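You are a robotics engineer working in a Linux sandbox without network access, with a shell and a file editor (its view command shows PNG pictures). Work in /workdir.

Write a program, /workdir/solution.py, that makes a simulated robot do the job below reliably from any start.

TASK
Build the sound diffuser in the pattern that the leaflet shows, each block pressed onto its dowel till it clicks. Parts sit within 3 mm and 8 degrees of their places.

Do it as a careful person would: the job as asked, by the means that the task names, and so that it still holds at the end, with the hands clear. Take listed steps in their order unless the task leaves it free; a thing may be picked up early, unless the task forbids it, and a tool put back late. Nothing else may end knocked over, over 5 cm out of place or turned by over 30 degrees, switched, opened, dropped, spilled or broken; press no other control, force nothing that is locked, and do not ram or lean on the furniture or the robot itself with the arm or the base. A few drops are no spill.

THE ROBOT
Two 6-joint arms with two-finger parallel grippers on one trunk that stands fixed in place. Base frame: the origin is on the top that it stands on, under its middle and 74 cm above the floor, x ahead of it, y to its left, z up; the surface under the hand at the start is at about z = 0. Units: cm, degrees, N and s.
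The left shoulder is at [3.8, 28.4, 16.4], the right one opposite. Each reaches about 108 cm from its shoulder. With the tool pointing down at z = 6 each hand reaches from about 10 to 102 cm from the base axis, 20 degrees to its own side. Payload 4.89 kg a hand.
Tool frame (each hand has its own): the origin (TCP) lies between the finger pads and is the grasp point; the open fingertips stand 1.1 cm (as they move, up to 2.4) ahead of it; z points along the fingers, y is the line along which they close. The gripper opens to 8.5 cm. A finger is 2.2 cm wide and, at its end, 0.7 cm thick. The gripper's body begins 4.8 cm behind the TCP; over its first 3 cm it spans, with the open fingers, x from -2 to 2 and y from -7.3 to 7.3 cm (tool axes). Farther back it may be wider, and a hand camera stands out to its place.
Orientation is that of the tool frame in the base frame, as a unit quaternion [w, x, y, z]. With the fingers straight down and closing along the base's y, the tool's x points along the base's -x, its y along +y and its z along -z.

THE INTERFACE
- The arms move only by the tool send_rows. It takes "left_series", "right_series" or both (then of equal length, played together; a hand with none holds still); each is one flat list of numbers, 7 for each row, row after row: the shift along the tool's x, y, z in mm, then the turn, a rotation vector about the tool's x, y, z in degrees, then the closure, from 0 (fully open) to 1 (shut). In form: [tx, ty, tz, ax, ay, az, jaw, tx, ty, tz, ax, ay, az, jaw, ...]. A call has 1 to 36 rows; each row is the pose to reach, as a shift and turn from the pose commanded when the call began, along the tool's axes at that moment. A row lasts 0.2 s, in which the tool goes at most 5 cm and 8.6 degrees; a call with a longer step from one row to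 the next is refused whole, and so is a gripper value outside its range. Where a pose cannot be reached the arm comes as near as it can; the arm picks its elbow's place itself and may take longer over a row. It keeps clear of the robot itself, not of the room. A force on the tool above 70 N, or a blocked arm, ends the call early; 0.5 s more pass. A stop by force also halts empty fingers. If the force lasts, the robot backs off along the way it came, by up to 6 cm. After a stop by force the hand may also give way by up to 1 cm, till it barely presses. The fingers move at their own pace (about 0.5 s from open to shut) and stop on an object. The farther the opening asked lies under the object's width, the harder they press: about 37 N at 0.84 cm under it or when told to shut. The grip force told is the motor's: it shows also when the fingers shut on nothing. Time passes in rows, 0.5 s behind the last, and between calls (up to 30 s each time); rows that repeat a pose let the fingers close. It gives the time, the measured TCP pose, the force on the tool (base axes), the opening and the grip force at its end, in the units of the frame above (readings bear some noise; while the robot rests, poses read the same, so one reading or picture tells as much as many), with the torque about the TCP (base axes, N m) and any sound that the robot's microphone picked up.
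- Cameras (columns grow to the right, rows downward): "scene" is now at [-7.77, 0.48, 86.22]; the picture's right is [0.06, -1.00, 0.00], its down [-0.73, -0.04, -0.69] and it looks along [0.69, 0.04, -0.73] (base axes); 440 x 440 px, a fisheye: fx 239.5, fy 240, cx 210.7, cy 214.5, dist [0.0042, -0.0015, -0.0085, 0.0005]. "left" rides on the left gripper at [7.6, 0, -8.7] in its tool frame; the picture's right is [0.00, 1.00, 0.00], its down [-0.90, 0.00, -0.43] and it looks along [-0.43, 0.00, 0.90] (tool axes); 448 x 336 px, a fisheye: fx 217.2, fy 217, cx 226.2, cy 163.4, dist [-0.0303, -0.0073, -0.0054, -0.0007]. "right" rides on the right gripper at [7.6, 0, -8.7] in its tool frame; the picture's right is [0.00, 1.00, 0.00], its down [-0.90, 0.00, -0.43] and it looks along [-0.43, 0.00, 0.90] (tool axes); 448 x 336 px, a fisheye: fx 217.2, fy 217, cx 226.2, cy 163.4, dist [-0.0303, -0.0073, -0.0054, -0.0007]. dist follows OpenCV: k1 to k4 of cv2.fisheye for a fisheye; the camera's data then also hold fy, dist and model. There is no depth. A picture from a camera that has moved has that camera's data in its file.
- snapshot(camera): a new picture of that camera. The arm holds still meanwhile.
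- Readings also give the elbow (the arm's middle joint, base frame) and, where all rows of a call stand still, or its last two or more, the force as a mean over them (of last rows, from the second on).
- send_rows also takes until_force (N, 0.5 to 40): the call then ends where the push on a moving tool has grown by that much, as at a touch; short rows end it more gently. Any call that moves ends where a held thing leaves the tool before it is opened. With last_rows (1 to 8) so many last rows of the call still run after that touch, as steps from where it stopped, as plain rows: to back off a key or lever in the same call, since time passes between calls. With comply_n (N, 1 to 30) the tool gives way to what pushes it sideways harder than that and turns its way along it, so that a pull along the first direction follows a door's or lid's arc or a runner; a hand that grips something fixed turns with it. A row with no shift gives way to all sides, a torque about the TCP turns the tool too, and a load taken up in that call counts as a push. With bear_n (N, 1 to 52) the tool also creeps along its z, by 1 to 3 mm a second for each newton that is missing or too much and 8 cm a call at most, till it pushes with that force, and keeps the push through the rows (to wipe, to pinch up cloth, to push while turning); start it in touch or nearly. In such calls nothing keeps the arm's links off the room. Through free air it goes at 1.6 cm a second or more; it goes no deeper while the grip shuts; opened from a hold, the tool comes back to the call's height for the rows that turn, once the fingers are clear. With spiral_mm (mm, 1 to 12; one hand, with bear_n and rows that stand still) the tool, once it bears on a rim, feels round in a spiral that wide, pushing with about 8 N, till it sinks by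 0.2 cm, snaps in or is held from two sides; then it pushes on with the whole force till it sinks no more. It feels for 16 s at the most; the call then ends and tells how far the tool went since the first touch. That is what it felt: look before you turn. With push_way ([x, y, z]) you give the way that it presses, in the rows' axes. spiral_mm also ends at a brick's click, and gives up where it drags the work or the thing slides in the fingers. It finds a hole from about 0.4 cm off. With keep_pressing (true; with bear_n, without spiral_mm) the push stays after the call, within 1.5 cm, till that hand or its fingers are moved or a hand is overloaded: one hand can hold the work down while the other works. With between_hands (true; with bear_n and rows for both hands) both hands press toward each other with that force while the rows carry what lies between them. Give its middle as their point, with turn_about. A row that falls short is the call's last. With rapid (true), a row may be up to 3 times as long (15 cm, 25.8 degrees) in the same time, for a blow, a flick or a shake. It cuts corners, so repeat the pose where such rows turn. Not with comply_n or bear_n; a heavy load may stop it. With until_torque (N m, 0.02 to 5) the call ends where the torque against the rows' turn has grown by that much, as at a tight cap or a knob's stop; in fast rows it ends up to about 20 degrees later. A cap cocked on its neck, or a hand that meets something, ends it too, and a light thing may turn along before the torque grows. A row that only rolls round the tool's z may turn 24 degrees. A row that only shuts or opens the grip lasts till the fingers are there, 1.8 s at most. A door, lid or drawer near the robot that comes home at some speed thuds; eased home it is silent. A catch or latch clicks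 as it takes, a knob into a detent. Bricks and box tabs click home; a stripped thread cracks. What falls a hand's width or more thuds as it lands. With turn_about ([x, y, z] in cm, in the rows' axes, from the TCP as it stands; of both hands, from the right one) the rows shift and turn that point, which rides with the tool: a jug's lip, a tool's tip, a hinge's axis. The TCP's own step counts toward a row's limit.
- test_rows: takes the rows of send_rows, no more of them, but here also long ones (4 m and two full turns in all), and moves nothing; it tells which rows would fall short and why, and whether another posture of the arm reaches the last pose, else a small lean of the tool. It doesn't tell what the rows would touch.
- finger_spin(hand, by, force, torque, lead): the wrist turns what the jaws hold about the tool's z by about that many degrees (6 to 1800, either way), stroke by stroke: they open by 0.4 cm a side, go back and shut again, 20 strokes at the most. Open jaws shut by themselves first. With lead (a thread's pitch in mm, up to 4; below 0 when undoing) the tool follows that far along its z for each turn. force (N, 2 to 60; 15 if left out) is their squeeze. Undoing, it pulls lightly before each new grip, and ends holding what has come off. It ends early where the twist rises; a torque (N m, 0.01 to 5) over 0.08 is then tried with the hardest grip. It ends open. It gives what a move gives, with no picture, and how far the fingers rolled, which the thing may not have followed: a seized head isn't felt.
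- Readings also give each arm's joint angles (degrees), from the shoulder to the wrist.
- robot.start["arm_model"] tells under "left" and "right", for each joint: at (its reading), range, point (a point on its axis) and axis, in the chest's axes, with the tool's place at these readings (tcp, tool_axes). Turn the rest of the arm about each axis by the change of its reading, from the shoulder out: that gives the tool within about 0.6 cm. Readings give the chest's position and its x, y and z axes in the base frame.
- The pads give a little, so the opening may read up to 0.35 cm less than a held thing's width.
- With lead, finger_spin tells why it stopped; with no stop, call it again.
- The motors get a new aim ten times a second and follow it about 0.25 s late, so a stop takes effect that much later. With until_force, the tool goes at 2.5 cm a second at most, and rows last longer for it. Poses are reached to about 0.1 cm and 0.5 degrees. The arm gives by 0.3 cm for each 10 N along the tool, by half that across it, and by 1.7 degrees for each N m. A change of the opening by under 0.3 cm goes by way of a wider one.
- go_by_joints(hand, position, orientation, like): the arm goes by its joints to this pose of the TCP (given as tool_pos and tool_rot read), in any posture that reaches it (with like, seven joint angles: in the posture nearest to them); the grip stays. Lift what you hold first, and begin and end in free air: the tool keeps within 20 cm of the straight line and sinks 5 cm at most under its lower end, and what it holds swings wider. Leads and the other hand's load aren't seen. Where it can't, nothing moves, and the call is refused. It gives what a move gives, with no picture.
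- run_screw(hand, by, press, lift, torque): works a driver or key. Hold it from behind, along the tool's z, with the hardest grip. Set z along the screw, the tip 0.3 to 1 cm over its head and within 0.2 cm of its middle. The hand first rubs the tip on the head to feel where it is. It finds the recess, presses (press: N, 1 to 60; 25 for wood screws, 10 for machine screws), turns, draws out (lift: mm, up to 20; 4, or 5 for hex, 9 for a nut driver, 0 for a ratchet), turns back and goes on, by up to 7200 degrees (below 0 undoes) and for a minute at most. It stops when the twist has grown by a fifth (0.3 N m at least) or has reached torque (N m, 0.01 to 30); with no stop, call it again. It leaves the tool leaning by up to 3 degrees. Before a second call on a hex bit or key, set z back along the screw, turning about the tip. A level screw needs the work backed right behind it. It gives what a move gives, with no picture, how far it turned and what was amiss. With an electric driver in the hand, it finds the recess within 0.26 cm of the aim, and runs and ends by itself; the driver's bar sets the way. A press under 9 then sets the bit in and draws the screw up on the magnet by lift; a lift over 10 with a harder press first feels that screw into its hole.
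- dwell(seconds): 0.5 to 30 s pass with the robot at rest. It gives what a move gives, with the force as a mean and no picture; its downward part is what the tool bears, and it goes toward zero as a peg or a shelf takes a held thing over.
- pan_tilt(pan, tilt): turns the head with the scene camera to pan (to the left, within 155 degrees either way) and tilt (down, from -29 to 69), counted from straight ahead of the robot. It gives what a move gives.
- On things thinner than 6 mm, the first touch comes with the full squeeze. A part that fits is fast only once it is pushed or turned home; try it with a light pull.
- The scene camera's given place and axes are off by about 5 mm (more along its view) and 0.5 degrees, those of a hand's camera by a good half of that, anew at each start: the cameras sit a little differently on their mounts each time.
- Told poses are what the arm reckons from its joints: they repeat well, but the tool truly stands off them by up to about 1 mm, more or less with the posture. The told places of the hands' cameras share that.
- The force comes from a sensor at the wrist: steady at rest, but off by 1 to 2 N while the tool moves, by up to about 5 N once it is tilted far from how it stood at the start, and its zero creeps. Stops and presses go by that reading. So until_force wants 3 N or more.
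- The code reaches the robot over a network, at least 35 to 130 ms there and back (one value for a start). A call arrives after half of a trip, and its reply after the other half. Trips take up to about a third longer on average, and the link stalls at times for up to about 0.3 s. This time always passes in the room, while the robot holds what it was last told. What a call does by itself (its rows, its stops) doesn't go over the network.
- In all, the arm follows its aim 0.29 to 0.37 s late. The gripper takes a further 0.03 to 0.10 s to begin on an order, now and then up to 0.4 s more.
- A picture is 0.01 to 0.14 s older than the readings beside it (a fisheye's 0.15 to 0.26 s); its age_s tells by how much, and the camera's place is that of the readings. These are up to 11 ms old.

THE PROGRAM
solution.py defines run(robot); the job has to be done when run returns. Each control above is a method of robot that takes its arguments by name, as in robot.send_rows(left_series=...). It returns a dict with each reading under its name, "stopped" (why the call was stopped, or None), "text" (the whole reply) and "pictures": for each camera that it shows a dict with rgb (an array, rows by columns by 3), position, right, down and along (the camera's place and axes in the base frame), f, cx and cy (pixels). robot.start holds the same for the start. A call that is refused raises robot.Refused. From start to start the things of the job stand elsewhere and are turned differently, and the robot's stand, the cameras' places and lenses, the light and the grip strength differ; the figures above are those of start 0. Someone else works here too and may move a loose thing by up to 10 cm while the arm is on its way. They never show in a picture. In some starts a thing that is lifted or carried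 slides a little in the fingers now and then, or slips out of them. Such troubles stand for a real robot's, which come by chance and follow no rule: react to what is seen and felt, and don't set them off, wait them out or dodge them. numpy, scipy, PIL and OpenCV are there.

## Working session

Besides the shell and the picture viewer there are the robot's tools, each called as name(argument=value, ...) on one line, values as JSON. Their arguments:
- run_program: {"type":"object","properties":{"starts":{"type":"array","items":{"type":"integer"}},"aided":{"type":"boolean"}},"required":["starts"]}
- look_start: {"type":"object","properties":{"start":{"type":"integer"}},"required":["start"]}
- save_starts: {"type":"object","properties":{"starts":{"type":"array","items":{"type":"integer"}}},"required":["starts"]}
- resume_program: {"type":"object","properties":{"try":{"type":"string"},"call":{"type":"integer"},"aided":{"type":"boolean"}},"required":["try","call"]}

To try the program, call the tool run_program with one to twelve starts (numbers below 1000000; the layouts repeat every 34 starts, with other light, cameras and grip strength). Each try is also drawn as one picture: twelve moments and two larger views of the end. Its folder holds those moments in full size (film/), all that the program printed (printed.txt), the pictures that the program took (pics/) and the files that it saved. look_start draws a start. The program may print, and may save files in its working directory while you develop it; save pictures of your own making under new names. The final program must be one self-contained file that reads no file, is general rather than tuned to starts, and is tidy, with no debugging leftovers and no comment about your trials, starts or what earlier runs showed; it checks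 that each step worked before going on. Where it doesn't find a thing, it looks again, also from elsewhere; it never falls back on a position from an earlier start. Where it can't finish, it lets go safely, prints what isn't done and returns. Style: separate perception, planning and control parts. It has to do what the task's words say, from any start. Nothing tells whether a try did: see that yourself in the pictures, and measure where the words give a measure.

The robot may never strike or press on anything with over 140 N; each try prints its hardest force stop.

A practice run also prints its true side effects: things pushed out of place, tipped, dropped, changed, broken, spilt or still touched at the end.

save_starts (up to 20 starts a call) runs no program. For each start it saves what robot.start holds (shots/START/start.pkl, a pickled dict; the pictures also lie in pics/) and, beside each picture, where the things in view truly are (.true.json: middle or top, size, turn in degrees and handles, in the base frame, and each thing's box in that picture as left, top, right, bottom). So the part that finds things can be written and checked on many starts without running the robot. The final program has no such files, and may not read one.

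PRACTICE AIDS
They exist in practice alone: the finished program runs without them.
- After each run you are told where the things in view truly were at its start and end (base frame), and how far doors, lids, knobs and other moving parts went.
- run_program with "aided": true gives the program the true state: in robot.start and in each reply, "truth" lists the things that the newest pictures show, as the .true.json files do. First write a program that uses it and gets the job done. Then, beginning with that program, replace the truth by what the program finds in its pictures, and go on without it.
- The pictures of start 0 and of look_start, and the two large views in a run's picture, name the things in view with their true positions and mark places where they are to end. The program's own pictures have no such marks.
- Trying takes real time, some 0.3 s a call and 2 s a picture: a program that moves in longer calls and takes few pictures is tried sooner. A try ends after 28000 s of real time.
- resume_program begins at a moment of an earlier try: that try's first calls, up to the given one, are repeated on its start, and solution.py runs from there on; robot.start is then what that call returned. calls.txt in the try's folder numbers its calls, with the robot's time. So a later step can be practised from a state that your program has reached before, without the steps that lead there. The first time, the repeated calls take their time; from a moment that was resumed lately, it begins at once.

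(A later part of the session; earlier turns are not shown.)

```bash
cd /workdir; sed -n 1,270p parts/p5*
```

```text
# ======================================================================================
# Planning
# ======================================================================================
TRAVEL_HEIGHT = 15.0  # fingers and loads travel above the tallest block
TRAVEL_MARGIN = 2.0
GRASP_MARGIN = 0.25
SELF_MARGIN = 0.6  # the robot keeps about this far from itself
ARM_GAP = 1.5  # between one arm and the way of the other
MOST_TILT = 62.0  # of the tool from straight down
RELEASE_OPENING = 5.6
MOST_MOVES = 3  # of a block that is only set aside
RESTING = (np.eye(3), turn(Y, 90), turn(Y, -90), turn(Y, 180))  # standing, lying either way, on its head
PARKED = ((-5, 60, 55, 90, 0), (-10, 35, 25, 90, 0))  # joints 2 to 6
NO_SPHERES = np.zeros((0, 4))


def other(side):
    return next(name for name in SIDES if name != side)


def tilt(R):
    """Degrees by which the fingers lean from straight down."""
    return angle_between(R[:3, 2], -Z)


def backed(T, by):
    return shifted(T, -by * T[:3, 2])


def centred(grasp):
    """The same grasp, with the block's axes chosen so that the fingers close along its y."""
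    return flat_pose(0, 0, 90 - 90 * round(heading(grasp[:3, 1]) / 90)) @ grasp


def load_spheres(colour, grasp, radius=0.0):
    """Spheres along the edges of a held block, in the tool frame."""
    points = apply(inverse(grasp), block_outline(colour, 1.5).points)
    return np.column_stack([points, np.full(len(points), radius)])


@functools.lru_cache(maxsize=None)
def grasps(colour):
    """(cost, tool pose in the block's axes) for each way to hold a block, with the fingers closing along its y."""
    block, found = Box(np.eye(4), block_size(colour)), []
    for pitch in (0, 180, *(sign * a for a in (15, 32, 45, 58, 75, 90, 105, 122, 135, 148, 165) for sign in (1, -1))):
        R = turn(Y, pitch) @ DOWN
        side, _, end = np.sign(np.round(-R[:, 2], 3))
        endwise = abs(R[2, 2]) > 0.9
        holds = ((0, 1.8, 0), (0.3, 0.95, 0)) if endwise else ((0, 2.3, 0), (0.2, 1.5, 0), (0.2, 2.3, 0.7), (0.4, 1.5, 0.7))
        for cost, inset, aside in holds + (((0.5, 0.85, 0), (0.6, 0.85, 0.7)) if colour == "cream" else ()):
            pinch = np.array([side * aside, 0, end * max(block.half[2] - inset, 0)])
            grasp = backed(pose(R, pinch), tip_lead(WIDTH) - 1.0)
            palm = moved_spheres(grasp, gripper_spheres(WIDTH)[1])
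            if (block.distance(palm[:, :3]) - palm[:, 3]).min() > 0.15 and not any(np.allclose(grasp, g) for _, g in found):
                found.append((cost, grasp))
    return found


def onward_grasp(colour, R):
    """A plain grasp for taking a block on towards its dowel, when it rests turned by R."""
    options = [flat_pose(0, 0, spin) @ grasp for _, grasp in grasps(colour) for spin in (0, 180)]
    return min((grasp for grasp in options if tilt(R @ grasp[:3, :3]) < 46), key=lambda grasp: tilt(grasp) - R[2] @ grasp[:3, 0])


@dataclass
class Move:
    """A route to a pose in free air, from where the hand looks and then goes on to its goal."""
    side: str
    legs: list
    goal: np.ndarray = None
    opening: float = None
    block: Block = None
    cell: tuple = None
    slide: np.ndarray = None  # by how much the block is dragged, where it can't be grasped

    @property
    def ready(self):
        return self.legs[-1][-1]


class Planner:
    def __init__(self, arms, hands, world):
        self.arms, self.hands, self.world = arms, hands, world
        self.failures = []  # (side, tool pose) that didn't work out
        self.hold_yaw = True  # till it is known what stands near the shoulders

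    # ---- collisions

    def joints(self, side):
        return self.arms[side].inverse(self.hands[side].T)[0][0]

    def body_spheres(self, side):
        return self.arms[side].spheres(self.hands[side].T, self.hands[side].opening)[0]

    def fixtures(self, bulk=0.0):
        return np.concatenate([grown(MAST, bulk / 2)] + [grown(arm.foot, bulk) for arm in self.arms.values()])

    def load(self, side):
        hand = self.hands[side]
        return load_spheres(hand.block.colour, hand.grasp) if hand.block else NO_SPHERES

    def free_yaws(self, side):
        """The span through which the first joint turns without sweeping a block away with the shoulder housing."""
        yaws = np.arange(-140.0, 141)
        now = self.joints(side)[0]
        if self.hold_yaw:
            return now - 1, now + 1
        ball, room = self.arms[side].shoulder_ball(yaws), np.full(len(yaws), 9.0)
        for box in self.world.loose + self.world.placed_boxes():
            room = np.minimum(room, box.distance(ball) - SHOULDER_RADIUS)
        blocked = yaws[(room < min(0.4, np.interp(now, yaws, room) - 0.05)) & (np.abs(yaws - now) > 0.5)]
        return blocked[blocked < now].max(initial=yaws[0]), blocked[blocked > now].min(initial=yaws[-1])

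    def clearance(self, side, poses, opening, load=NO_SPHERES, margin=0.0, but=None, beside=NO_SPHERES):
        """For each tool pose, the room that is left beyond the margin; below 0 it collides or is out of reach."""
        poses = np.reshape(poses, (-1, 4, 4))
        arm = self.arms[side]
        q, spare = arm.inverse(poses)
        low, high = self.free_yaws(side)
        result = np.full(len(poses), -9.0)
        reached = (spare > 1.5) & (q[:, 0] > low) & (q[:, 0] < high)
        if not reached.any():
            return result
        housing, upper, fore, wrist = arm.links(q[reached])
        pads, rest = gripper_spheres(round(opening, 1))
        hand = moved_spheres(poses[reached], grown(np.concatenate([pads, grown(rest, 0.2), load]), margin))
        links = grown(np.concatenate([upper[:, 1:], fore, wrist], 1), 0.3)
        moving = np.concatenate([hand, links], 1)
        room = np.minimum((hand[..., 2] - hand[..., 3]).min(1), 3.0)
        index, spheres = np.repeat(np.arange(len(moving)), moving.shape[1]), moving.reshape(-1, 4)
        for box in [block for block in self.world.loose if block is not but] + self.world.standing_boxes():
            reach = np.abs(box.T[:3, :3]) @ box.half + 3
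            near = np.flatnonzero(spheres[:, 2] - spheres[:, 3] < box.centre[2] + reach[2])
            near = near[(np.abs(spheres[near, :2] - box.centre[:2]) < reach[:2] + spheres[near, 3:]).all(1)]
            np.minimum.at(room, index[near], box.distance(spheres[near, :3]) - spheres[near, 3])
        bare = moved_spheres(poses[reached], np.concatenate([pads, rest]))
        ends = np.concatenate([bare, wrist, moved_spheres(poses[reached], load)], 1)
        outer = np.concatenate([ends, fore], 1)
        gaps = [sphere_gap(outer, self.fixtures(FOOT_BULK)), sphere_gap(ends, np.concatenate([housing, upper[:, :7]], 1)),
                sphere_gap(bare, fore) + 0.5, sphere_gap(upper, MAST) + 3.5]
        if len(beside):
            gaps.append(sphere_gap(np.concatenate([outer, upper, housing], 1), beside))
        result[reached] = np.minimum(room, np.min(gaps, axis=0) - SELF_MARGIN)
        return result

    def effort(self, side, poses):
        """Cost of taking a hand to each pose: far joint travel, reaching across, joints near their limits, past failures."""
        poses = np.reshape(poses, (-1, 4, 4))
        q, spare = self.arms[side].inverse(poses)
        cost = (np.abs(q - self.joints(side)).max(1) / 250 + 0.04 * np.maximum(20 - spare, 0)
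                + 0.03 * np.maximum(-SIDES[side] * poses[:, 1, 3], 0))
        for failed_side, T in self.failures:
            if failed_side == side:
                alike = (poses[:, :3, :3] * T[:3, :3]).sum((1, 2)) > 2.75
                cost += 0.8 * (alike & (np.linalg.norm(poses[:, :3, 3] - T[:3, 3], axis=1) < 3))
        return cost

    # ---- routes

    def swing(self, side, A, B):
        """Poses on the way from A to B by the joints, with an even climb."""
        arm = self.arms[side]
        start, end = arm.inverse([A, B])[0]
        share = np.linspace(0, 1, 2 + int(max(np.abs(end - start).max() / 6, np.abs(end - start)[:3].max() / 2)))[1:]
        poses = arm.forward(start + share[:, None] * (end - start))
        poses[:, 2, 3] = A[2, 3] + share * (B[2, 3] - A[2, 3])
        poses[-1] = B
        return poses

    def ways_out(self, side, T):
        """Ways in which a hand may rise: straight up, back along the fingers, or away from its shoulder."""
        away = unit((T[:3, 3] - self.arms[side].base) * (1, 1, 0))
        return [way for way in unit([Z, Z - T[:3, 2], -T[:3, 2], Z + 0.4 * away, Z + away]) if way[2] > 0.3]

    def route(self, side, goal, beside=NO_SPHERES):
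        """Legs that take a hand up, across and down to a pose; None if there are none."""
        hand, arm, load = self.hands[side], self.arms[side], self.load(side)
        carried = np.concatenate([*gripper_spheres(round(hand.opening, 1)), load])

        def room(poses):
            return self.clearance(side, poses, hand.opening, load, TRAVEL_MARGIN, beside=beside).min()

        def raised(poses, height):
            poses = np.array(poses)
            spheres = moved_spheres(poses, carried)
            poses[..., 2, 3] += np.maximum(height - (spheres[..., 2] - spheres[..., 3]).min(-1), 0)
            return poses

        def above(T, height, least):
            tops = [shifted(T, (raised(T, height) - T)[2, 3] * way / way[2]) for way in self.ways_out(side, T)]
            return next((top for top in tops if room(straight(T, top)) >= least), None)

        present = room(hand.T)
        distance, angle = gap(hand.T, goal)
        if distance < 5 and angle < 20 and room(straight(hand.T, goal)) >= min(0.0, present - 0.05):
            return [straight(hand.T, goal)]
        ways = ((TRAVEL_HEIGHT, False), (22, False), (30, False), (36, False), (22, True), (36, True))
        for give, (height, detour) in itertools.product((0.05, 0.5) if present < 0 else (0.05,), ways):
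            tightest = min(0.0, present - give)
            stops = [above(hand.T, height, tightest), above(goal, height, 0.0)]
            if any(stop is None for stop in stops):
                continue
            if detour:
                stops[1:1] = arm.forward(np.array([(yaw, 0, 85, 85, 90, roll) for yaw, *_, roll in arm.inverse(stops)[0]]))
            legs = [list(raised(self.swing(side, A, B), height)) for A, B in zip(stops, stops[1:])]
            rooms = self.clearance(side, np.concatenate(legs), hand.opening, load, TRAVEL_MARGIN, beside=beside)
            if rooms[2:].min(initial=rooms[-1]) >= 0 and rooms.min() >= tightest:
                return [straight(hand.T, stops[0]), *legs, straight(stops[-1], goal)]
        return None

    def free_pose(self, side, poses, opening, load=NO_SPHERES):
        """The first of the poses that has the room needed for travel."""
        room = self.clearance(side, poses, opening, load, TRAVEL_MARGIN)
        return poses[int(np.argmax(room > 0.05))] if room.max() > 0.05 else None

    def is_parked(self, side):
        yaw, *rest = self.joints(side)
        return yaw < 20 and any(np.abs(np.subtract(rest, shape)).max() < 3 for shape in PARKED)

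    def parking(self, side, needed=NO_SPHERES):
        """A route to a raised rest that keeps off the spheres which the other arm needs."""
        arm = self.arms[side]
        yaws = [self.joints(side)[0], *np.arange(-75.0, 91, 15)]
        options = sorted((abs(yaw + 15) / 50 + k, (yaw, *shape)) for yaw in yaws for k, shape in enumerate(PARKED))
        poses = arm.forward(np.array([q for _, q in options]))
        for T in poses[self.clearance(side, poses, self.hands[side].opening, margin=TRAVEL_MARGIN) > 0]:
            if not len(needed) or sphere_gap(arm.spheres(T, FULL_OPENING)[0], needed) > ARM_GAP + 1:
                legs = self.route(side, T, beside=self.body_spheres(other(side)))
                if legs:
                    return legs
        return None

    def swept(self, move):
        """Spheres that the arm fills in a move."""
        poses = np.concatenate(move.legs + ([] if move.goal is None else [straight(move.ready, move.goal)]))
        poses = np.concatenate([poses[::3], [move.ready], poses[-1:]])
        load = moved_spheres(poses, self.load(move.side))
        return np.concatenate([self.arms[move.side].spheres(poses, FULL_OPENING), load], 1).reshape(-1, 4)

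    # ---- where to look from

    def viewpoint(self, point, distance, way=Z, spread=20, sides=SIDES, unlike=(), but=None):
        """A move to where a hand's camera sees a point, if it can be from the given way and unlike the given views."""
        onto = turn_onto(Z, way)
        ways = [(0, unit(way))] + [(0.45 * k, onto @ turn(axis, k * spread) @ Z) for k in (1, 2) for axis in compass(8)]
        screens = [box for box in self.world.screens(but) if box.distance(point) > 0]
        costs, poses = [], []
        for cost, out in ways:
            eye = point + distance * out
            hidden = any(box.hides(eye, point + 0.5 * CORNERS, 0.3).any() for box in screens)
            if angle_between(out, Z) < 60 and not hidden:
                for roll in range(0, 360, 45):
                    R = turn_onto(Z, out) @ turn(Z, roll) @ DOWN @ turn(Y, 15)
                    costs.append(cost + sum(1.2 * max(0, 1 - angle_between(view.eye - point, out) / 35)
                                            + 0.8 * max(0, 1 - angle_between(view.axes[0], R[:, 1]) / 110) for view in unlike))
                    poses.append(pose(R, eye - R @ CAMERA_AT))
        trials = [(cost + 0.3 * self.is_parked(side), side, T) for side in sides if poses and not self.hands[other(side)].block
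                  for cost, T, room in zip(costs + self.effort(side, poses), poses, self.clearance(
                      side, poses, self.hands[side].opening, self.load(side), TRAVEL_MARGIN)) if room > 0]
        tries = 0
        for _, side, T in sorted(trials, key=lambda trial: trial[0]):
            arm = self.arms[side]
            own = np.concatenate([part[0] for part in arm.links(arm.inverse(T)[0], bulk=(1, 0))] + [self.fixtures()])
            if sphere_gap(bead(apply(T, CAMERA_AT), point, 1.0, 2.0)[:-1], own) > 0:
                legs, tries = self.route(side, T), tries + 1
                if legs or tries == 8:
                    return legs and Move(side, legs)
        return None

    # ---- picking
```

```bash
cd /workdir; sed -n 271,500p parts/p5*; cat parts/p6*
```

```text
    def pick(self, block, purpose, tight=False):
        """A move to take a block: to "seat" it, to "turn" it a quarter nearer to upright, or to "shift" it."""
        margin, most_tilt = (0.0, MOST_TILT + 8) if tight else (GRASP_MARGIN, MOST_TILT)
        trials = []
        for side in SIDES:
            options = []
            for cost, grasp in grasps(block.colour):
                tools = [block.T @ flat_pose(0, 0, spin) @ grasp for spin in (0, 90, 180, 270)]
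                tools = [T for T in tools if tilt(T) <= most_tilt]
                later = self.later_cost(side, block, grasp, purpose) if tools else None
                if later is not None:
                    options += [(cost + later + (tilt(T) / 60) ** 2, T) for T in tools]
            if not options:
                continue
            costs, tools = (np.array(column) for column in zip(*options))
            costs += self.effort(side, tools)
            shut = self.clearance(side, tools, WIDTH, but=block)
            costs, tools, shut = (values[shut > margin] for values in (costs, tools, shut))
            for narrowness, opening in ((0, 7.4), (0.3, 6.4), (0.8, 5.6)) if len(tools) else ():
                room = self.clearance(side, tools, opening, but=block)
                total = costs + narrowness + np.maximum(1.2 - room, 0) + np.maximum(0.6 - shut, 0)
                trials += [(cost, side, T, opening) for cost, T, r in zip(total, tools, room) if r > margin]
        routes = 0
        for _, side, T, opening in sorted(trials, key=lambda trial: trial[0]):
            ready = self.free_pose(side, [backed(T, by) for by in (7, 10, 13, 17)], FULL_OPENING)
            if (ready is not None and self.clearance(side, straight(ready, T), opening, but=block).min() > margin
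                    and self.lift(side, T, block)):
                legs, routes = self.route(side, ready), routes + 1
                if legs or routes == 6:
                    return legs and Move(side, legs, T, opening, block)
        return None

    def later_cost(self, side, block, grasp, purpose):
        """What a grasp costs when the block is put down again; None if it doesn't serve the purpose."""
        if purpose == "seat":
            return tilt(grasp) / 10 if self.seatings(side, block.colour, grasp) else None
        for R in RESTING:
            gain = block.turns_left() - Block(block.colour, pose(R)).turns_left()
            if gain >= (purpose == "turn") and tilt(R @ grasp[:3, :3]) <= MOST_TILT:
                return (tilt(R @ grasp[:3, :3]) / 60) ** 2 - gain
        return None

    def lift(self, side, tool, block):
        """Poses that lift a block clear of its neighbours."""
        load = load_spheres(block.colour, inverse(block.T) @ tool, -0.6)
        lifts = [[shifted(tool, by * way) for by in np.arange(1.0, 12)] for way in self.ways_out(side, tool)]
        lifts = [poses for poses in lifts if self.clearance(side, poses, WIDTH, load, but=block).min() > 0]
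        return max(lifts, default=None,
                   key=lambda poses: min(0, self.clearance(side, poses[-1], WIDTH, load, TRAVEL_MARGIN + 0.6, but=block)[0]))

    def slides(self, block):
        """Ways in which a block can slide on the level, the shortest first."""
        world = self.world
        outline = apply(block.T, block_outline(block.colour, 1.5).points)
        things = world.screens(block) + world.frame_boxes() + world.leaflet_boxes() + world.keep_out()
        feet = self.fixtures()
        for slide in (length * way for length in (6, 10, 14) for way in compass(16)):
            path = outline + np.linspace(0, 1, 9)[:, None, None] * slide
            over = world.board_edge(path) < 0.3
            room = np.min([box.distance(path).min(1) for box in things]
                          + [(np.linalg.norm(path[..., None, :] - feet[:, :3], axis=-1) - feet[:, 3]).min((1, 2))], axis=0)
            if ((over[-1] == over[0].all()).all() and (over <= over[0]).all() and room.min() > min(0.5, room[0] - 0.1)
                    and world.on_desk(path[-1], 1).all() and 8 < (block.centre + slide)[0] < 64):
                yield slide

    def drag(self, block):
        """A move to slide a low block, under the shut fingertips, to where it can be grasped."""
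        upright = np.abs(block.T[2, :3]).argmax()
        top = block.centre + block.half[upright] * np.sign(block.T[2, upright]) * block.T[:3, upright]
        if top[2] > 7 or block.moves >= MOST_MOVES:
            return None
        turns = [turn(axis, lean) @ turn(Z, roll) @ DOWN for lean in (0, 15, 30, 42, 54) for axis in compass(12 if lean else 1)
                 for roll in range(0, 360, 45)]
        tools = np.array([backed(pose(R, top + 0.6 * Z), tip_lead(0)) for R in turns])
        trials = [(cost + (tilt(T) / 45) ** 2 + max(0, 1.5 - room), side, T) for side in SIDES
                  for cost, T, room in zip(self.effort(side, tools), tools, self.clearance(side, tools, 0, but=block)) if room > GRASP_MARGIN]
        for slide in self.slides(block) if trials else ():
            here, block.T = block.T, shifted(block.T, slide)
            graspable, block.T = self.pick(block, "shift"), here
            for _, side, T in sorted(trials, key=lambda trial: trial[0])[:30] if graspable else ():
                end = shifted(T, slide)
                ready = self.free_pose(side, [backed(T, by) for by in (7, 10, 13, 17)], FULL_OPENING)
                path = [*straight(T if ready is None else ready, T), *straight(T, end), *straight(end, backed(end, 7))]
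                legs = ready is not None and self.clearance(side, path, 0, but=block).min() > GRASP_MARGIN and self.route(side, ready)
                if legs:
                    return Move(side, legs, T, 0, block, slide=slide)
        return None

    def hindrances(self, blocks):
        """Loose blocks that may keep the arms from these, the likeliest first."""
        def nearness(block):
            to_base = min(np.hypot(*(block.centre - arm.base)[:2]) for arm in self.arms.values())
            tall = block.corners()[:, 2].max() > 7
            return min(*(np.linalg.norm(block.centre - target.centre) for target in blocks if target is not block),
                       self.world.frame_boxes()[0].distance(block.centre) + 2, to_base - 10 if tall else 99)

        return sorted((block for block in self.world.loose if blocks and nearness(block) < 16), key=nearness)

    def advance(self, block, tight=False):
        """A move that brings a block of the due colour nearer to its dowel, if only to a roomier spot."""
        return (self.pick(block, "turn" if block.turns_left() else "seat", tight)
                or (block.moves < 2 and (tight or not block.turns_left()) and self.pick(block, "shift", tight)))

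    def frees(self, blocks, due):
        """Whether a due block could be taken if these blocks were gone."""
        loose, self.world.loose = self.world.loose, [block for block in self.world.loose if block not in blocks]
        freed = any(self.advance(block, tight=True) for block in due if block not in blocks)
        self.world.loose = loose
        return freed

    def picks(self):
        """Tries at a next move, the best first: off the frame, the colour that is due, then what is in its way."""
        world = self.world
        due = sorted((block for block in world.loose if block.colour == world.due()), key=Block.turns_left)
        for block in world.loose:
            outline = apply(block.T, block_outline(block.colour, 1.1).points)
            if world.frame_boxes()[0].distance(outline * (1, 1, 0)).min() < 0.3:
                yield (block in due and self.advance(block)) or self.pick(block, "shift") or self.pick(block, "shift", True)
        yield from (self.advance(block) for block in due)
        hindrances = [block for block in self.hindrances(due) if block.moves < MOST_MOVES]
        yield from (self.advance(block, tight=True) for block in due)
        for count in (1, 2, 3, len(hindrances)):
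            for group in itertools.combinations(hindrances[:len(hindrances) if count > 3 else 8 - count], count):
                if self.frees(group, due):
                    yield from (self.pick(block, "shift", tight) for tight in (False, True) for block in group)
        yield from (self.drag(block) for block in due)
        yield from (self.pick(block, "shift", True) for block in due + hindrances if block.moves < (MOST_MOVES if block in due else 1))

    def next_pick(self):
        return next(filter(None, self.picks()), None)

    # ---- putting down

    def seatings(self, side, colour, grasp):
        """(cost, cell, tool pose) for each way to press a block home that is held so."""
        if tilt(grasp) > 20:
            return []
        world = self.world
        cells = [cell for cell in world.free_cells(colour) for _ in range(4)]
        tools = np.array([world.frame @ seat(cell, colour) @ flat_pose(0, 0, 90 * k) @ grasp for k, cell in enumerate(cells)])
        if not cells:
            return []
        room = np.min([self.clearance(side, [shifted(T, by * Z) for T in tools], opening)
                       for opening, by in ((WIDTH, 0), (RELEASE_OPENING, 0), (RELEASE_OPENING, 3), (WIDTH, 7))], axis=0)
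        eyes = tools[:, :2, :3] @ CAMERA_AT + tools[:, :2, 3]
        to_base = np.min([np.linalg.norm(tools[:, :2, 3] - arm.base[:2], axis=1) for arm in self.arms.values()], axis=0)
        costs = (self.effort(side, tools) + 0.06 * np.linalg.norm(eyes - world.frame[:2, 3], axis=1)
                 + np.maximum(1.0 - room, 0) + 0.5 * np.maximum(27 - to_base, 0))
        return sorted((trial for trial, r in zip(zip(costs, cells, tools), room) if r > 0.2), key=lambda trial: trial[0])

    def seating(self, side):
        """A move to over a free dowel for the held block."""
        hand, world = self.hands[side], self.world
        colour = hand.block.colour
        tallest = max([DOWEL_TOP - PLATE_TOP] + [HEIGHTS[placed] for placed in world.placed.values()])
        for _, cell, T in self.seatings(side, colour, hand.grasp)[:6]:
            column = apply(T, self.load(side)[:, :3])[None] + np.arange(0, 12, 2.0)[:, None, None] * Z
            if any(block.distance(column).min() < 0.3 for block in world.loose):
                continue
            ready = self.free_pose(side, [shifted(T, (tallest + by) * Z) for by in (2.5, 5.5, 9, 13)], WIDTH, self.load(side))
            legs = ready is not None and self.route(side, ready)
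            if legs:
                return Move(side, legs, T, cell=cell)
        return None

    def descent(self, move):
        """Tool poses from over a cell to just over its dowel, each as far from the neighbours as can be."""
        world = self.world
        neighbours = [(PLATE_TOP + HEIGHTS[colour], PITCH * (cell_offset(cell) - cell_offset(move.cell)))
                      for cell, colour in world.placed.items() if np.abs(np.subtract(cell, move.cell)).max() == 1]
        shifts = grid(np.linspace(-0.3, 0.3, 7), np.linspace(-0.3, 0.3, 7))
        stops = []
        for level in sorted({top for top, _ in neighbours}, reverse=True):
            gaps = np.min([np.abs(place - shifts).max(1) for top, place in neighbours if top >= level], axis=0)
            best = shifts[(gaps - 0.1 * np.linalg.norm(shifts, axis=1)).argmax()]
            stops += [(*best, level + 0.8), (*best, level - 0.5)]
        stops.append((0, 0, DOWEL_TOP + 0.4))
        return [shifted(move.goal, world.frame[:3, :3] @ stop - PLATE_TOP * Z) for stop in stops]

    def free_spots(self, colour, near, radius):
        """(cost, point) of flat places with room for a block and the hand, out of the way of the blocks that are due."""
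        world = self.world
        spots = grid(np.arange(16, 59, 2.5), np.arange(world.desk[0] + 10, world.desk[1] - 7, 2.5), [0])
        edge = world.board_edge(spots)
        spots[edge < 0, 2] = BOARD_SIZE[2]
        boxes = world.loose + world.frame_boxes() + world.leaflet_boxes()
        room = np.min([box.distance(spots + 3 * Z) for box in boxes], axis=0) - radius
        to_base = np.min([np.linalg.norm(spots[:, :2] - arm.base[:2], axis=1) for arm in self.arms.values()], axis=0)
        costs = (0.4 * np.maximum(7 - room, 0) + 0.3 * np.maximum(11 - world.frame_boxes()[0].distance(spots), 0)
                 + 0.3 * np.maximum(32 - to_base, 0) + 0.025 * np.linalg.norm(spots[:, :2] - near[:2], axis=1))
        for block in world.loose:
            if block.colour == world.due() != colour:
                costs += 0.25 * np.maximum(20 - block.distance(spots), 0)
        usable = (np.abs(edge) > radius + 0.8) & (room > 1.5) & (to_base > 26)
        chosen = []
        for cost, spot in sorted(zip(costs[usable], spots[usable]), key=lambda pair: pair[0]):
            if len(chosen) < 20 and all(np.linalg.norm(spot - taken) > 4.5 for _, taken in chosen):
                chosen.append((cost, spot))
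        return chosen

    def set_down(self, side):
        """A move to over a free spot, where the held block comes to rest as near to upright as the grasp lets it."""
        hand = self.hands[side]
        for R in (*RESTING, DOWN @ hand.grasp[:3, :3].T):
            if tilt(R @ hand.grasp[:3, :3]) > MOST_TILT + 10:
                continue
            extent = np.abs(R) @ hand.block.half
            rise = max(extent[2], tip_lead(WIDTH) + 0.35 - R[2] @ hand.grasp[:3, 3])
            options = [(cost, pose(turn(Z, yaw) @ R, spot + rise * Z) @ hand.grasp)
                       for cost, spot in self.free_spots(hand.block.colour, hand.T[:3, 3], np.hypot(*extent[:2]))
                       for yaw in range(0, 360, 30)]
            if not options:
                continue
            costs, tools = (np.array(column) for column in zip(*options))
            room = np.min([self.clearance(side, [backed(T, by) for T in tools], opening)
                           for opening, by in ((WIDTH, 0), (7.0, 0), (7.0, 4), (7.0, 9))], axis=0)
            onward = self.clearance(side, tools @ inverse(hand.grasp) @ onward_grasp(hand.block.colour, R), 7.4)
            costs += self.effort(side, tools) + np.maximum(1.5 - room, 0) + 3 * np.clip(1.2 - onward, 0, 1)
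            for i in [i for i in np.argsort(costs) if room[i] > GRASP_MARGIN][:12]:
                ready = self.free_pose(side, [shifted(tools[i], by * Z) for by in (3, 6, 10, 14)], WIDTH, self.load(side))
                legs = ready is not None and self.route(side, ready)
                if legs:
                    return Move(side, legs, tools[i])
        return None


# ======================================================================================
# Control
# ======================================================================================
class Setback(Exception):
    """A step didn't work out; the job looks again and plans anew."""


class Stuck(Exception):
    """The job can't go on."""


def paced(start, leg, stride):
    """One pose for each row along a leg: at most `stride` cm or its like in degrees, and eased at both ends."""
    path = [start, *leg]
    lengths = np.cumsum([0] + [max(d, a / 1.65, 1e-6) for d, a in map(gap, path, path[1:])])
    if lengths[-1] < 1e-3:
        return []
    pace = np.ones(int(np.ceil(lengths[-1] / stride)) + 1)
    pace[[0, -1]] = 0.5
    marks = np.cumsum(pace) / pace.sum() * lengths[-1]
    after = np.minimum(np.searchsorted(lengths, marks), len(path) - 1)
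    return [blend(path[i - 1], path[i], (mark - lengths[i - 1]) / (lengths[i] - lengths[i - 1])) for mark, i in zip(marks, after)]


class Body:
    """Moves the arms and takes the pictures."""

    def __init__(self, robot):
        self.robot, self.reading = robot, robot.start
        self.arms = {side: Arm(side, robot.start) for side in SIDES}
        self.hands = {side: Hand(self.measured(side)) for side in SIDES}
        self.lenses = {camera: Lens() for camera in (*SIDES, "scene")}
        self.jaws = dict.fromkeys(SIDES, 0.0)
        self.clicked = False

    def measured(self, side):
        w, x, y, z = self.reading[side + "_tool_rot"]
        return pose(Rotation.from_quat([x, y, z, w]).as_matrix(), self.reading[side + "_tool_pos"])

    def width(self, side):
        return self.reading[side + "_grip_width"]

    def holds_block(self, side):
        return self.jaws[side] == 1 and abs(self.width(side) - WIDTH) < 0.4

    def send(self, side, poses, **options):
        """One call of rows; tells whether it ran to its end."""
        hand = self.hands[side]
        rows = []
        for T in poses:
            step = inverse(hand.T) @ T
            rows += [*(10 * step[:3, 3]), *rotvec(step[:3, :3]), self.jaws[side]]
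        try:
            self.reading = self.robot.send_rows(**{side + "_series": [float(value) for value in rows]}, **options)
        except self.robot.Refused as refusal:
            raise Setback(f"a move was refused: {refusal}")
        self.clicked |= "snap" in str(self.reading.get("heard"))
        stopped = self.reading["stopped"]
        hand.T = self.measured(side) if stopped or "bear_n" in options else poses[-1]
        return not stopped

    def follow(self, side, legs, stride=4.6, **options):
        """Runs along legs of poses; tells whether the hand got to their end."""
        poses = [self.hands[side].T]
        for leg in legs:
            poses += paced(poses[-1], leg, stride)
        poses = poses[1:] + poses[-1:]
        while poses:
            count = 1
            while count < min(36, len(poses)) and gap(self.hands[side].T, poses[count])[1] < 100:
                count += 1
            if not self.send(side, poses[:count], **options):
                return False
            poses = poses[count:]
        return True

    def travel(self, side, legs, stride=4.6):
        """Runs along legs through free air."""
        arrived = self.follow(side, legs, stride)
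        hand = self.hands[side]
        distance, angle = gap(self.measured(side), hand.T)
        if distance > 0.15 or angle > 0.8:
            hand.T = self.measured(side)
        if not arrived or distance > 1.5 or angle > 5:
            raise Setback(f"the {side} hand didn't arrive: {self.reading['stopped']}")

    def feel(self, side, poses, force, stride=0.5):
        """Runs slowly along poses; tells whether the hand met that force on the way."""
        return not self.follow(side, [poses], stride, until_force=force)

    def bear_down(self, side, poses, force, **options):
        down = [float(value) for value in -Z @ self.hands[side].T[:3, :3]]
        self.send(side, poses, bear_n=force, push_way=down, **options)

    def search_hole(self, side):
        """Feels round for the dowel with the held block, and presses it on."""
        self.bear_down(side, [self.hands[side].T] * 5, 12, spiral_mm=4)

    def wipe(self, side, slide):
        """Slides the hand on the level, with a light push down."""
        T = self.hands[side].T
        self.bear_down(side, [T] * 4 + paced(T, [shifted(T, slide)], 0.5), 6)

    def relax(self, side):
        """Takes the push off the hand, which stays where it is."""
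        self.send(side, [self.measured(side)] * 2)

    def grip(self, side, opening):
        self.jaws[side] = 1 - opening / FULL_OPENING
        self.send(side, [self.hands[side].T])
        self.hands[side].opening = WIDTH if self.holds_block(side) else max(opening, self.width(side))

    def turn_head(self, pan, tilt_down):
        self.reading = self.robot.pan_tilt(pan=pan, tilt=tilt_down)

    def view(self, camera, picture):
        spheres = [MAST]
        for side, arm in self.arms.items():
            spheres += [arm.foot, arm.spheres(self.measured(side), self.width(side), bulk=(1, 0, 0, 0))[0]]
        return View(picture, self.lenses[camera], np.concatenate(spheres))

    def look(self, camera):
        return self.view(camera, self.robot.snapshot(camera=camera)["pictures"][camera])


def go(body, planner, move):
    """Runs the route of a move, once the other arm has made way for all of it."""
    idle, needed = other(move.side), planner.swept(move)
    in_the_way = sphere_gap(planner.body_spheres(idle), needed) < ARM_GAP
    if in_the_way or not planner.is_parked(idle):
        legs = planner.parking(idle, needed)
        if legs:
            body.travel(idle, legs)
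    try:
        if sphere_gap(planner.body_spheres(idle), needed) < ARM_GAP:
            body.travel(move.side, planner.parking(move.side) or [])
            raise Setback(f"the {idle} arm can't make way")
        body.travel(move.side, move.legs)
    except Setback:
        planner.failures.append((move.side, move.ready if move.goal is None else move.goal))
        raise
```

```bash
cd /workdir; cat parts/p7*
```

```text
# ======================================================================================
# The job: looking about
# ======================================================================================
SURVEY_SPOTS = ((58, 54), (40, 54), (22, 54), (22, 31), (40, 31), (58, 31), (44, 9), (22, 9))  # on the left half
HOLE_CONTRAST = 0.2


class Scout:
    """Decides where to look, and keeps the world model in step with the pictures."""

    def __init__(self, body, planner, world):
        self.body, self.planner, self.world = body, planner, world
        self.lost_near = []  # places from where blocks went missing
        self.unfound = 0  # blocks that the last thorough search didn't turn up

    def held(self):
        return [Block(hand.block.colour, hand.T @ inverse(hand.grasp)) for hand in self.body.hands.values() if hand.block]

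    def missing(self, colour):
        known = [block.colour for block in self.world.loose + self.held()] + list(self.world.placed.values())
        return EACH - known.count(colour)

    def look_at(self, point, distance, count=1, **wishes):
        """Up to `count` pictures of a point, each from elsewhere."""
        views = []
        for _ in range(count + 2):
            move = self.planner.viewpoint(np.array(point, float), distance, unlike=views, **wishes)
            if not move:
                break
            try:
                go(self.body, self.planner, move)
            except Setback:
                continue
            views.append(self.body.look(move.side))
            if len(views) == count:
                break
        return views

    def sweep(self, distance=44):
        """Pictures of the whole desk."""
        return [view for side, sign in SIDES.items() for x, y in SURVEY_SPOTS
                for view in self.look_at((x, sign * y, 0), distance, sides=[side]) or self.look_at((x, sign * y, 0), distance)]

    def learn_hues(self, views):
        for lens in self.body.lenses.values():
            lens.learn_hue([view for view in views if view.lens is lens])

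    def check_shoulders(self):
        """Finds the tall blocks that a shoulder could sweep away, before either arm turns."""
        body, planner = self.body, self.planner
        views = [body.view(camera, picture) for camera, picture in body.reading["pictures"].items()]
        for side, hand in body.hands.items():
            body.travel(side, [straight(hand.T, shifted(hand.T, max(0, 38 - hand.T[2, 3]) * Z))])
        for side, arm in body.arms.items():
            for shape in ((18, 58, 40, 90, 0), (-3, 82, 52, 90, 0), PARKED[0]):
                goal = arm.forward(np.array([(planner.joints(side)[0], *shape)]))[0]
                legs = planner.route(side, goal, beside=planner.body_spheres(other(side)))
                if legs:
                    body.travel(side, legs)
                    views += [] if shape is PARKED[0] else [body.look(side)]
        body.turn_head(0, 62)
        views.append(body.look("scene"))
        self.learn_hues(views)
        for colour in ("blue", "black"):
            self.world.loose += search_blocks(views, self.world, colour, planner.fixtures(), ((3, 34), (-70, 70)))
        planner.hold_yaw = False

    def survey(self):
        """Finds all the things of the job and reads the leaflet."""
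        world = self.world
        self.check_shoulders()
        for distance in (44, 50, 46):
            views = self.sweep(distance)
            self.learn_hues(views)
            world.desk, world.sheet = search_desk(views), search_sheet(views)
            frame = search_frame(views, world)
            if world.sheet is not None and frame.support > 0.2:
                break
        else:
            raise Stuck("the frame or the leaflet isn't to be seen")
        world.frame = frame.T
        views = self.calibrate(views)
        world.boards = search_boards(views, world)
        world.loose = []
        self.add_blocks(views)
        self.read_pattern(views)

    def calibrate(self, views):
        """Learns from pictures of the frame how the hand cameras sit; gives the pictures that still show it truly."""
        world = self.world
        for _ in range(3):
            close = [view for side in SIDES for view in self.look_at(apply(world.frame, 2 * Z), 25, 3, sides=[side])]
            latest = search_frame(close[-2:] or views, world)
            moved = latest.support > 0.2 and gap(latest.T, world.frame)[0] > 1.5
            frame = None if moved else calibrate_lenses(views + close, world)
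            if frame is not None:
                world.frame = frame @ flat_pose(0, 0, 0 if hanger_lead(views + close, frame, world.loose) > 0 else 180)
                return views + close
            views = self.sweep()
            world.frame = search_frame(views, world).T
        raise Stuck("the frame isn't to be seen well")

    def read_pattern(self, views):
        """Reads the leaflet till three pictures agree."""
        world = self.world
        chart, readings = apply(world.sheet, (*CHART_AT, 1.0)), []
        for distance in (30, 24, 36, None):
            readings += filter(None, (read_chart(view, world.sheet, world.loose) for view in views))
            likeliest_reading = max(readings, key=readings.count, default=None)
            if readings.count(likeliest_reading) >= (3 if distance else 1):
                world.pattern = likeliest_reading
                return
            views = self.look_at(chart, distance, 2, way=world.sheet[:3, 2] + 0.3 * Z, spread=15) if distance else []
        raise Stuck("the leaflet's pattern can't be read")

    def add_blocks(self, views, near=None, radius=0.0):
        """Adds the missing blocks that these pictures show, all over the desk or near a point."""
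        region = {} if near is None else {"region": [(middle - radius, middle + radius) for middle in near[:2]]}
        for colour in ("orange", "blue", "black", "cream"):
            if views and self.missing(colour) > 0:
                self.world.loose += search_blocks(views, self.world, colour, self.planner.fixtures(), **region)

    def examine_doubtful(self):
        """Takes a close look at blocks that the pictures leave in doubt, and drops those that are too many."""
        world = self.world
        for block in sorted(world.loose, key=lambda block: block.support):
            if not block.examined and (block.support < 0.65 or self.missing(block.colour) < 0):
                block.examined = True
                views = self.look_at(block.centre, 26, 2, but=block)
                if views:
                    world.loose.remove(block)
                    region = [(middle - 10, middle + 10) for middle in block.centre[:2]]
                    for found in search_blocks(views, world, block.colour, self.planner.fixtures(), region):
                        found.examined, found.moves = True, block.moves
                        world.loose.append(found)
        for block in sorted(world.loose, key=lambda block: block.support):
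            if self.missing(block.colour) < 0:
                world.loose.remove(block)

    def doubt_all(self):
        """Has the blocks that are due, and all that may be in their way, looked at anew."""
        due = [block for block in self.world.loose if block.colour == self.world.due()]
        for block in due + self.planner.hindrances(due):
            block.examined, block.support = False, 0.0
        self.unfound = 0

    def find_blocks(self):
        """Looks for the blocks that are missing: near where they were, all over the desk, then in its hidden corners."""
        def lacking():
            self.examine_doubtful()
            return sum(self.missing(colour) for colour in COLOURS)

        views = []
        while self.lost_near:
            point = self.lost_near.pop() * (1, 1, 0) + 3 * Z
            if lacking() > self.unfound:
                views = self.look_at(point, 36, 3)
                self.confirm_frame(views)
                self.add_blocks(views, point, 24)
        world = self.world
        if lacking() > self.unfound or not any(block.colour == world.due() for block in world.loose):
            views += self.sweep(46)
            self.confirm_frame(views)
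            world.boards = search_boards(views, world)
            self.add_blocks(views)
            spots = grid(np.arange(5, 76, 3), np.arange(world.desk[0] + 2, world.desk[1], 3), [2.5])
            spots = spots[np.min([box.distance(spots) for box in world.screens() + world.leaflet_boxes()], axis=0) > 1.5]
            for _ in range(14):
                if not lacking():
                    break
                seen = sum(view.sees(spots, world.screens()) * (30 / np.linalg.norm(spots - view.eye, axis=1)) ** 2 for view in views)
                spot = spots[np.argmin(seen)]
                spots = spots[np.linalg.norm(spots - spot, axis=1) > 9]
                close = self.look_at(spot, 32)
                views += close
                self.add_blocks(close, spot, 20)
        self.unfound = lacking()

    def confirm_frame(self, views):
        """Finds the frame anew if the nearest of these pictures shows its place, but not the frame."""
        world = self.world
        for view in best_views(views, apply(world.frame, 3 * Z), [], 1):
            if view.sees(world.frame_boxes()[0].corners()).mean() > 0.7 and track_frame(view, world, self.held()) is None:
                self.find_frame()

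    def find_frame(self):
        world = self.world
        middle = world.frame[:3, 3]
        views = self.look_at(middle + 4 * Z, 40, 2)
        fit = search_frame(views, world, *[(c - 16, c + 16) for c in middle[:2]])
        if fit.support < 0.5:
            fit = search_frame(self.sweep(46), world)
        if fit.support < 0.35:
            raise Setback("the frame isn't to be seen")
        world.frame = fit.T

    def lose(self, block):
        self.world.loose.remove(block)
        self.lost_near.append(block.centre)

    def review(self, view, but=None):
        """Forgets the blocks that a picture shows to be gone from their places."""
        for block in list(self.world.loose):
            if block is not but and seems_gone(view, block, self.world.screens(block) + self.held()):
                self.lose(block)

    def track_block(self, block, view):
        """Refines a block's pose and ends from a close picture."""
        world = self.world
        self.review(view, block)
        screens = world.screens(block)
        supports = screens + world.boards + world.frame_boxes()
        fit = refit_block([view], block.colour, block.T, screens, supports)
        if fit.support < 0.5 or not could_rest(Block(block.colour, fit.T), world, screens):
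            self.lose(block)
            raise Setback(f"the {block.colour} block isn't where it was")
        joint = fit_block([view] + block.views[:3], block.colour, fit.T, screens, (0.4, 0.3, 0.25), 0.7)
        agreed = joint.support > fit.support - 0.2 and gap(joint.T, fit.T)[0] < 0.5
        same_axis = fit.T[:3, 2] @ block.T[:3, 2] > 0.8
        block.T, block.views = (joint.T, [view] + block.views) if agreed else (fit.T, [view])
        block.T, block.ends_known = settled(block, world), block.ends_known and same_axis
        if not block.ends_known and block.T[2, 2] < -0.5:
            block.turn_ends()
        for end in (1, -1):
            contrast = hole_contrast(view, block, end, screens)
            if contrast is not None:
                if (contrast > HOLE_CONTRAST) == (end == 1):
                    block.turn_ends()
                block.ends_known = True
                break

    def seek_hole(self, block):
        """Looks at an end of a lying block, to see whether that is the one with the hole."""
        block.ends_sought = True
        middle = apply(self.world.frame, 0 * Z)
        for end in sorted((1, -1), key=lambda end: -end * block.T[:3, 2] @ (unit(middle - block.centre) + 3 * Z)):
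            normal = end * block.T[:3, 2]
            point = block.centre + (block.half[2] + 0.6) * normal
            if not block.ends_known and normal[2] > -0.25:
                for view in self.look_at(point, 19, way=normal + 0.85 * Z, spread=8, but=block):
                    self.track_block(block, view)

    def track_held(self, side, view):
        """Measures how the block sits in the fingers."""
        hand, tool = self.body.hands[side], self.body.measured(side)
        fit = fit_held(view, hand.block.colour, tool @ inverse(hand.grasp))
        if fit.support > 0.35:
            hand.grasp = inverse(fit.T) @ tool


# ======================================================================================
# The job: building
# ======================================================================================
MOST_STEPS = 220


class Builder:
    def __init__(self, robot):
        self.world, self.body = World(), Body(robot)
        self.planner = Planner(self.body.arms, self.body.hands, self.world)
        self.scout = Scout(self.body, self.planner, self.world)
        self.misses = 0  # of the held block at the dowel
        self.fresh_looks = 0  # at the whole desk, since a block last clicked home

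    def build(self):
        self.scout.survey()
        for _ in range(MOST_STEPS):
            try:
                side = self.busy_hand()
                if side:
                    self.deliver(side)
                elif self.world.due():
                    self.fetch()
                else:
                    return
            except Setback as setback:
                print("Trying again:", setback)
        raise Stuck("too many tries")

    def busy_hand(self):
        """The hand that holds a block, if any; one that has lost its block is opened."""
        for side, hand in self.body.hands.items():
            if hand.block and self.body.holds_block(side):
                return side
            if hand.block:
                print(f"The {hand.block.colour} block has slipped out of the {side} hand.")
                self.scout.lost_near.append(apply(hand.T @ inverse(hand.grasp), 0 * Z))
                hand.block = None
                self.body.travel(side, [straight(hand.T, shifted(hand.T, max(0, 20 - hand.T[2, 3]) * Z))])
                self.body.grip(side, FULL_OPENING)
        return None

    def is_ready(self, move):
        distance, angle = gap(self.body.hands[move.side].T, move.ready)
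        return distance < 3.5 and angle < 12

    def fetch(self):
        """Goes to the next block, looks at it and takes it."""
        scout, planner = self.scout, self.planner
        scout.find_blocks()
        move = planner.next_pick()
        if not move:
            self.fresh_looks += 1
            if self.fresh_looks > 2:
                raise Stuck(f"no {self.world.due()} block can be found or reached")
            scout.doubt_all()
            return
        block = move.block
        if block.turns_left() == 1 and not (block.ends_known or block.ends_sought):
            scout.seek_hole(block)
            return
        go(self.body, planner, move)
        scout.track_block(block, self.body.look(move.side))
        if not scout.lost_near:
            move = planner.next_pick()
            if move and move.block is block and self.is_ready(move):
                (self.take if move.slide is None else self.drag)(move)

    def drag(self, move):
        """Slides a block along under the shut fingertips, and has it looked at anew."""
        body, side, block = self.body, move.side, move.block
        go(body, self.planner, move)
        body.grip(side, 0)
        if not body.feel(side, [shifted(move.goal, Z)], 6) and body.feel(side, [shifted(move.goal, -1.5 * Z)], 4, 0.25):
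            body.wipe(side, move.slide)
            block.T, block.views = shifted(block.T, move.slide / 2), []
        else:
            self.planner.failures.append((side, move.goal))
        block.examined, block.support, block.moves = False, 0.0, block.moves + 1
        body.relax(side)
        self.withdraw(side, backed(body.hands[side].T, 7))

    def take(self, move):
        body, planner, side, block = self.body, self.planner, move.side, move.block
        hand = body.hands[side]
        go(body, planner, move)
        body.grip(side, move.opening)
        arrived = not body.feel(side, [move.goal], 6) and gap(body.measured(side), move.goal)[0] < 0.5
        if arrived:
            body.grip(side, 0)
        if not body.holds_block(side):
            planner.failures.append((side, move.goal))
            body.grip(side, min(FULL_OPENING, max(move.opening, body.width(side) + 0.8)))
            self.withdraw(side, move.ready)
            self.scout.lose(block)
            raise Setback(f"the {block.colour} block wasn't grasped")
        lift = planner.lift(side, move.goal, block)
        self.world.loose.remove(block)
        hand.block, hand.grasp, self.misses = block, centred(inverse(block.T) @ move.goal), 0
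        cell = self.cell_under(block)
        if cell and self.holds_fast(side):
            self.leave_on(side, cell)
            return
        body.travel(side, [lift], 2.5)
        self.scout.track_held(side, body.look(side))

    def withdraw(self, side, to):
        """Draws the empty hand back, and opens it."""
        self.body.travel(side, [straight(self.body.hands[side].T, to)], 2.5)
        self.body.grip(side, FULL_OPENING)

    def cell_under(self, block):
        """The free cell of its own colour on which a block sits home, if any."""
        return next((cell for cell in self.world.free_cells(block.colour) if block.turns_left() == 0
                     and gap(self.world.frame @ seat(cell, block.colour), block.T)[0] < 0.4), None)

    def holds_fast(self, side):
        """Tries the held block with a light pull."""
        body = self.body
        body.relax(side)
        seated = body.hands[side].T
        fast = body.feel(side, [shifted(seated, 0.9 * Z)], 4.5, 0.15) and body.holds_block(side)
        if fast:
            body.follow(side, [[seated]], 0.3)
        return fast

    def deliver(self, side):
        """Takes the held block to its dowel, or else to a free spot."""
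        body, planner, scout, world = self.body, self.planner, self.scout, self.world
        hand = body.hands[side]
        move = hand.block.colour == world.due() and self.misses < 4 and planner.seating(side)
        if not move:
            self.set_down(side)
            return
        go(body, planner, move)
        view = body.look(side)
        scout.track_held(side, view)
        scout.review(view)
        frame = track_frame(view, world, scout.held())
        if frame is None:
            planner.failures.append((side, move.goal))
            scout.find_frame()
            raise Setback("the frame wasn't where it had been")
        world.frame = frame
        move = planner.seating(side)
        if move and self.is_ready(move):
            self.press_on(move)

    def press_on(self, move):
        """Lowers the held block between its neighbours, and presses it onto the dowel till it clicks."""
        body, side = self.body, move.side
        hand = body.hands[side]

        def height():
            return body.measured(side)[2, 3] - move.goal[2, 3]

        path = self.planner.descent(move)
        over = shifted(path[0], (move.ready[2, 3] - path[0][2, 3]) * Z)
        body.clicked = False
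        body.travel(side, [straight(hand.T, over)], 1.5)
        if not body.feel(side, path, 6, 0.35):
            body.feel(side, [shifted(move.goal, -0.7 * Z)], 12, 0.15)
        before = np.inf
        while not body.clicked and body.holds_block(side) and 0.5 < height() < before - 0.5:
            before = height()
            body.search_hole(side)
        if not body.clicked and body.holds_block(side) and height() < 0.5:
            body.feel(side, [shifted(hand.T, -0.9 * Z)], 18, 0.15)
        if body.holds_block(side) and (body.clicked or (height() < 0.5 and self.holds_fast(side))):
            self.leave_on(side, move.cell)
            return
        self.misses += 1
        if self.misses > 1:
            self.planner.failures.append((side, move.goal))
        body.travel(side, [straight(hand.T, shifted(hand.T, (move.ready[2, 3] - hand.T[2, 3]) * Z))], 1.0)
        raise Setback("the block didn't click home")

    def leave_on(self, side, cell):
        body, hand = self.body, self.body.hands[side]
        self.world.placed[cell], hand.block, self.fresh_looks = hand.block.colour, None, 0
        body.relax(side)
        body.grip(side, RELEASE_OPENING)
        self.withdraw(side, shifted(hand.T, max(5, TRAVEL_HEIGHT + 2.5 - hand.T[2, 3]) * Z))

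    def set_down(self, side):
        """Puts the held block down on a free spot, and lets go of it once the desk bears it."""
        body, planner, scout = self.body, self.planner, self.scout
        hand = body.hands[side]
        move = planner.set_down(side)
        if not move:
            raise Stuck("there is no room to put a block down")
        go(body, planner, move)
        view = body.look(side)
        scout.track_held(side, view)
        scout.review(view)
        move = planner.set_down(side)
        if not (move and self.is_ready(move)):
            return
        go(body, planner, move)
        borne = body.feel(side, [shifted(move.goal, -1.6 * Z)], 4, 0.25)
        if not body.holds_block(side):
            return
        if not borne or body.measured(side)[2, 3] > move.goal[2, 3] + 1.5:
            planner.failures.append((side, move.goal))
            body.travel(side, [straight(hand.T, move.ready)], 1.5)
            raise Setback("the spot isn't as it looked")
        block, hand.block = hand.block, None
        block.T, block.views, block.moves = hand.T @ inverse(hand.grasp), [], block.moves + 1
        block.T = settled(block, self.world)
        self.world.loose.append(block)
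        body.relax(side)
        body.grip(side, 7.0)
        self.withdraw(side, backed(hand.T, 9))

    def finish(self):
        """Lets go of what is still held, takes the hands away, and tells what isn't done."""
        for _ in range(6):
            try:
                side = self.busy_hand()
                if side:
                    self.set_down(side)
                    continue
                for side in SIDES:
                    legs = self.planner.parking(side)
                    if legs and not self.planner.is_parked(side):
                        self.body.travel(side, legs)
                break
            except (Setback, Stuck) as trouble:
                print("While clearing the hands:", trouble)
        left = [cell for cell in CELLS if cell not in self.world.placed]
        print(f"Not done: the dowels at (row, column) {left} have no block." if left else "All twelve blocks have clicked home.")


def run(robot):
    builder = Builder(robot)
    try:
        builder.build()
    except (Setback, Stuck) as reason:
        print("Stopping:", reason)
    builder.finish()
```

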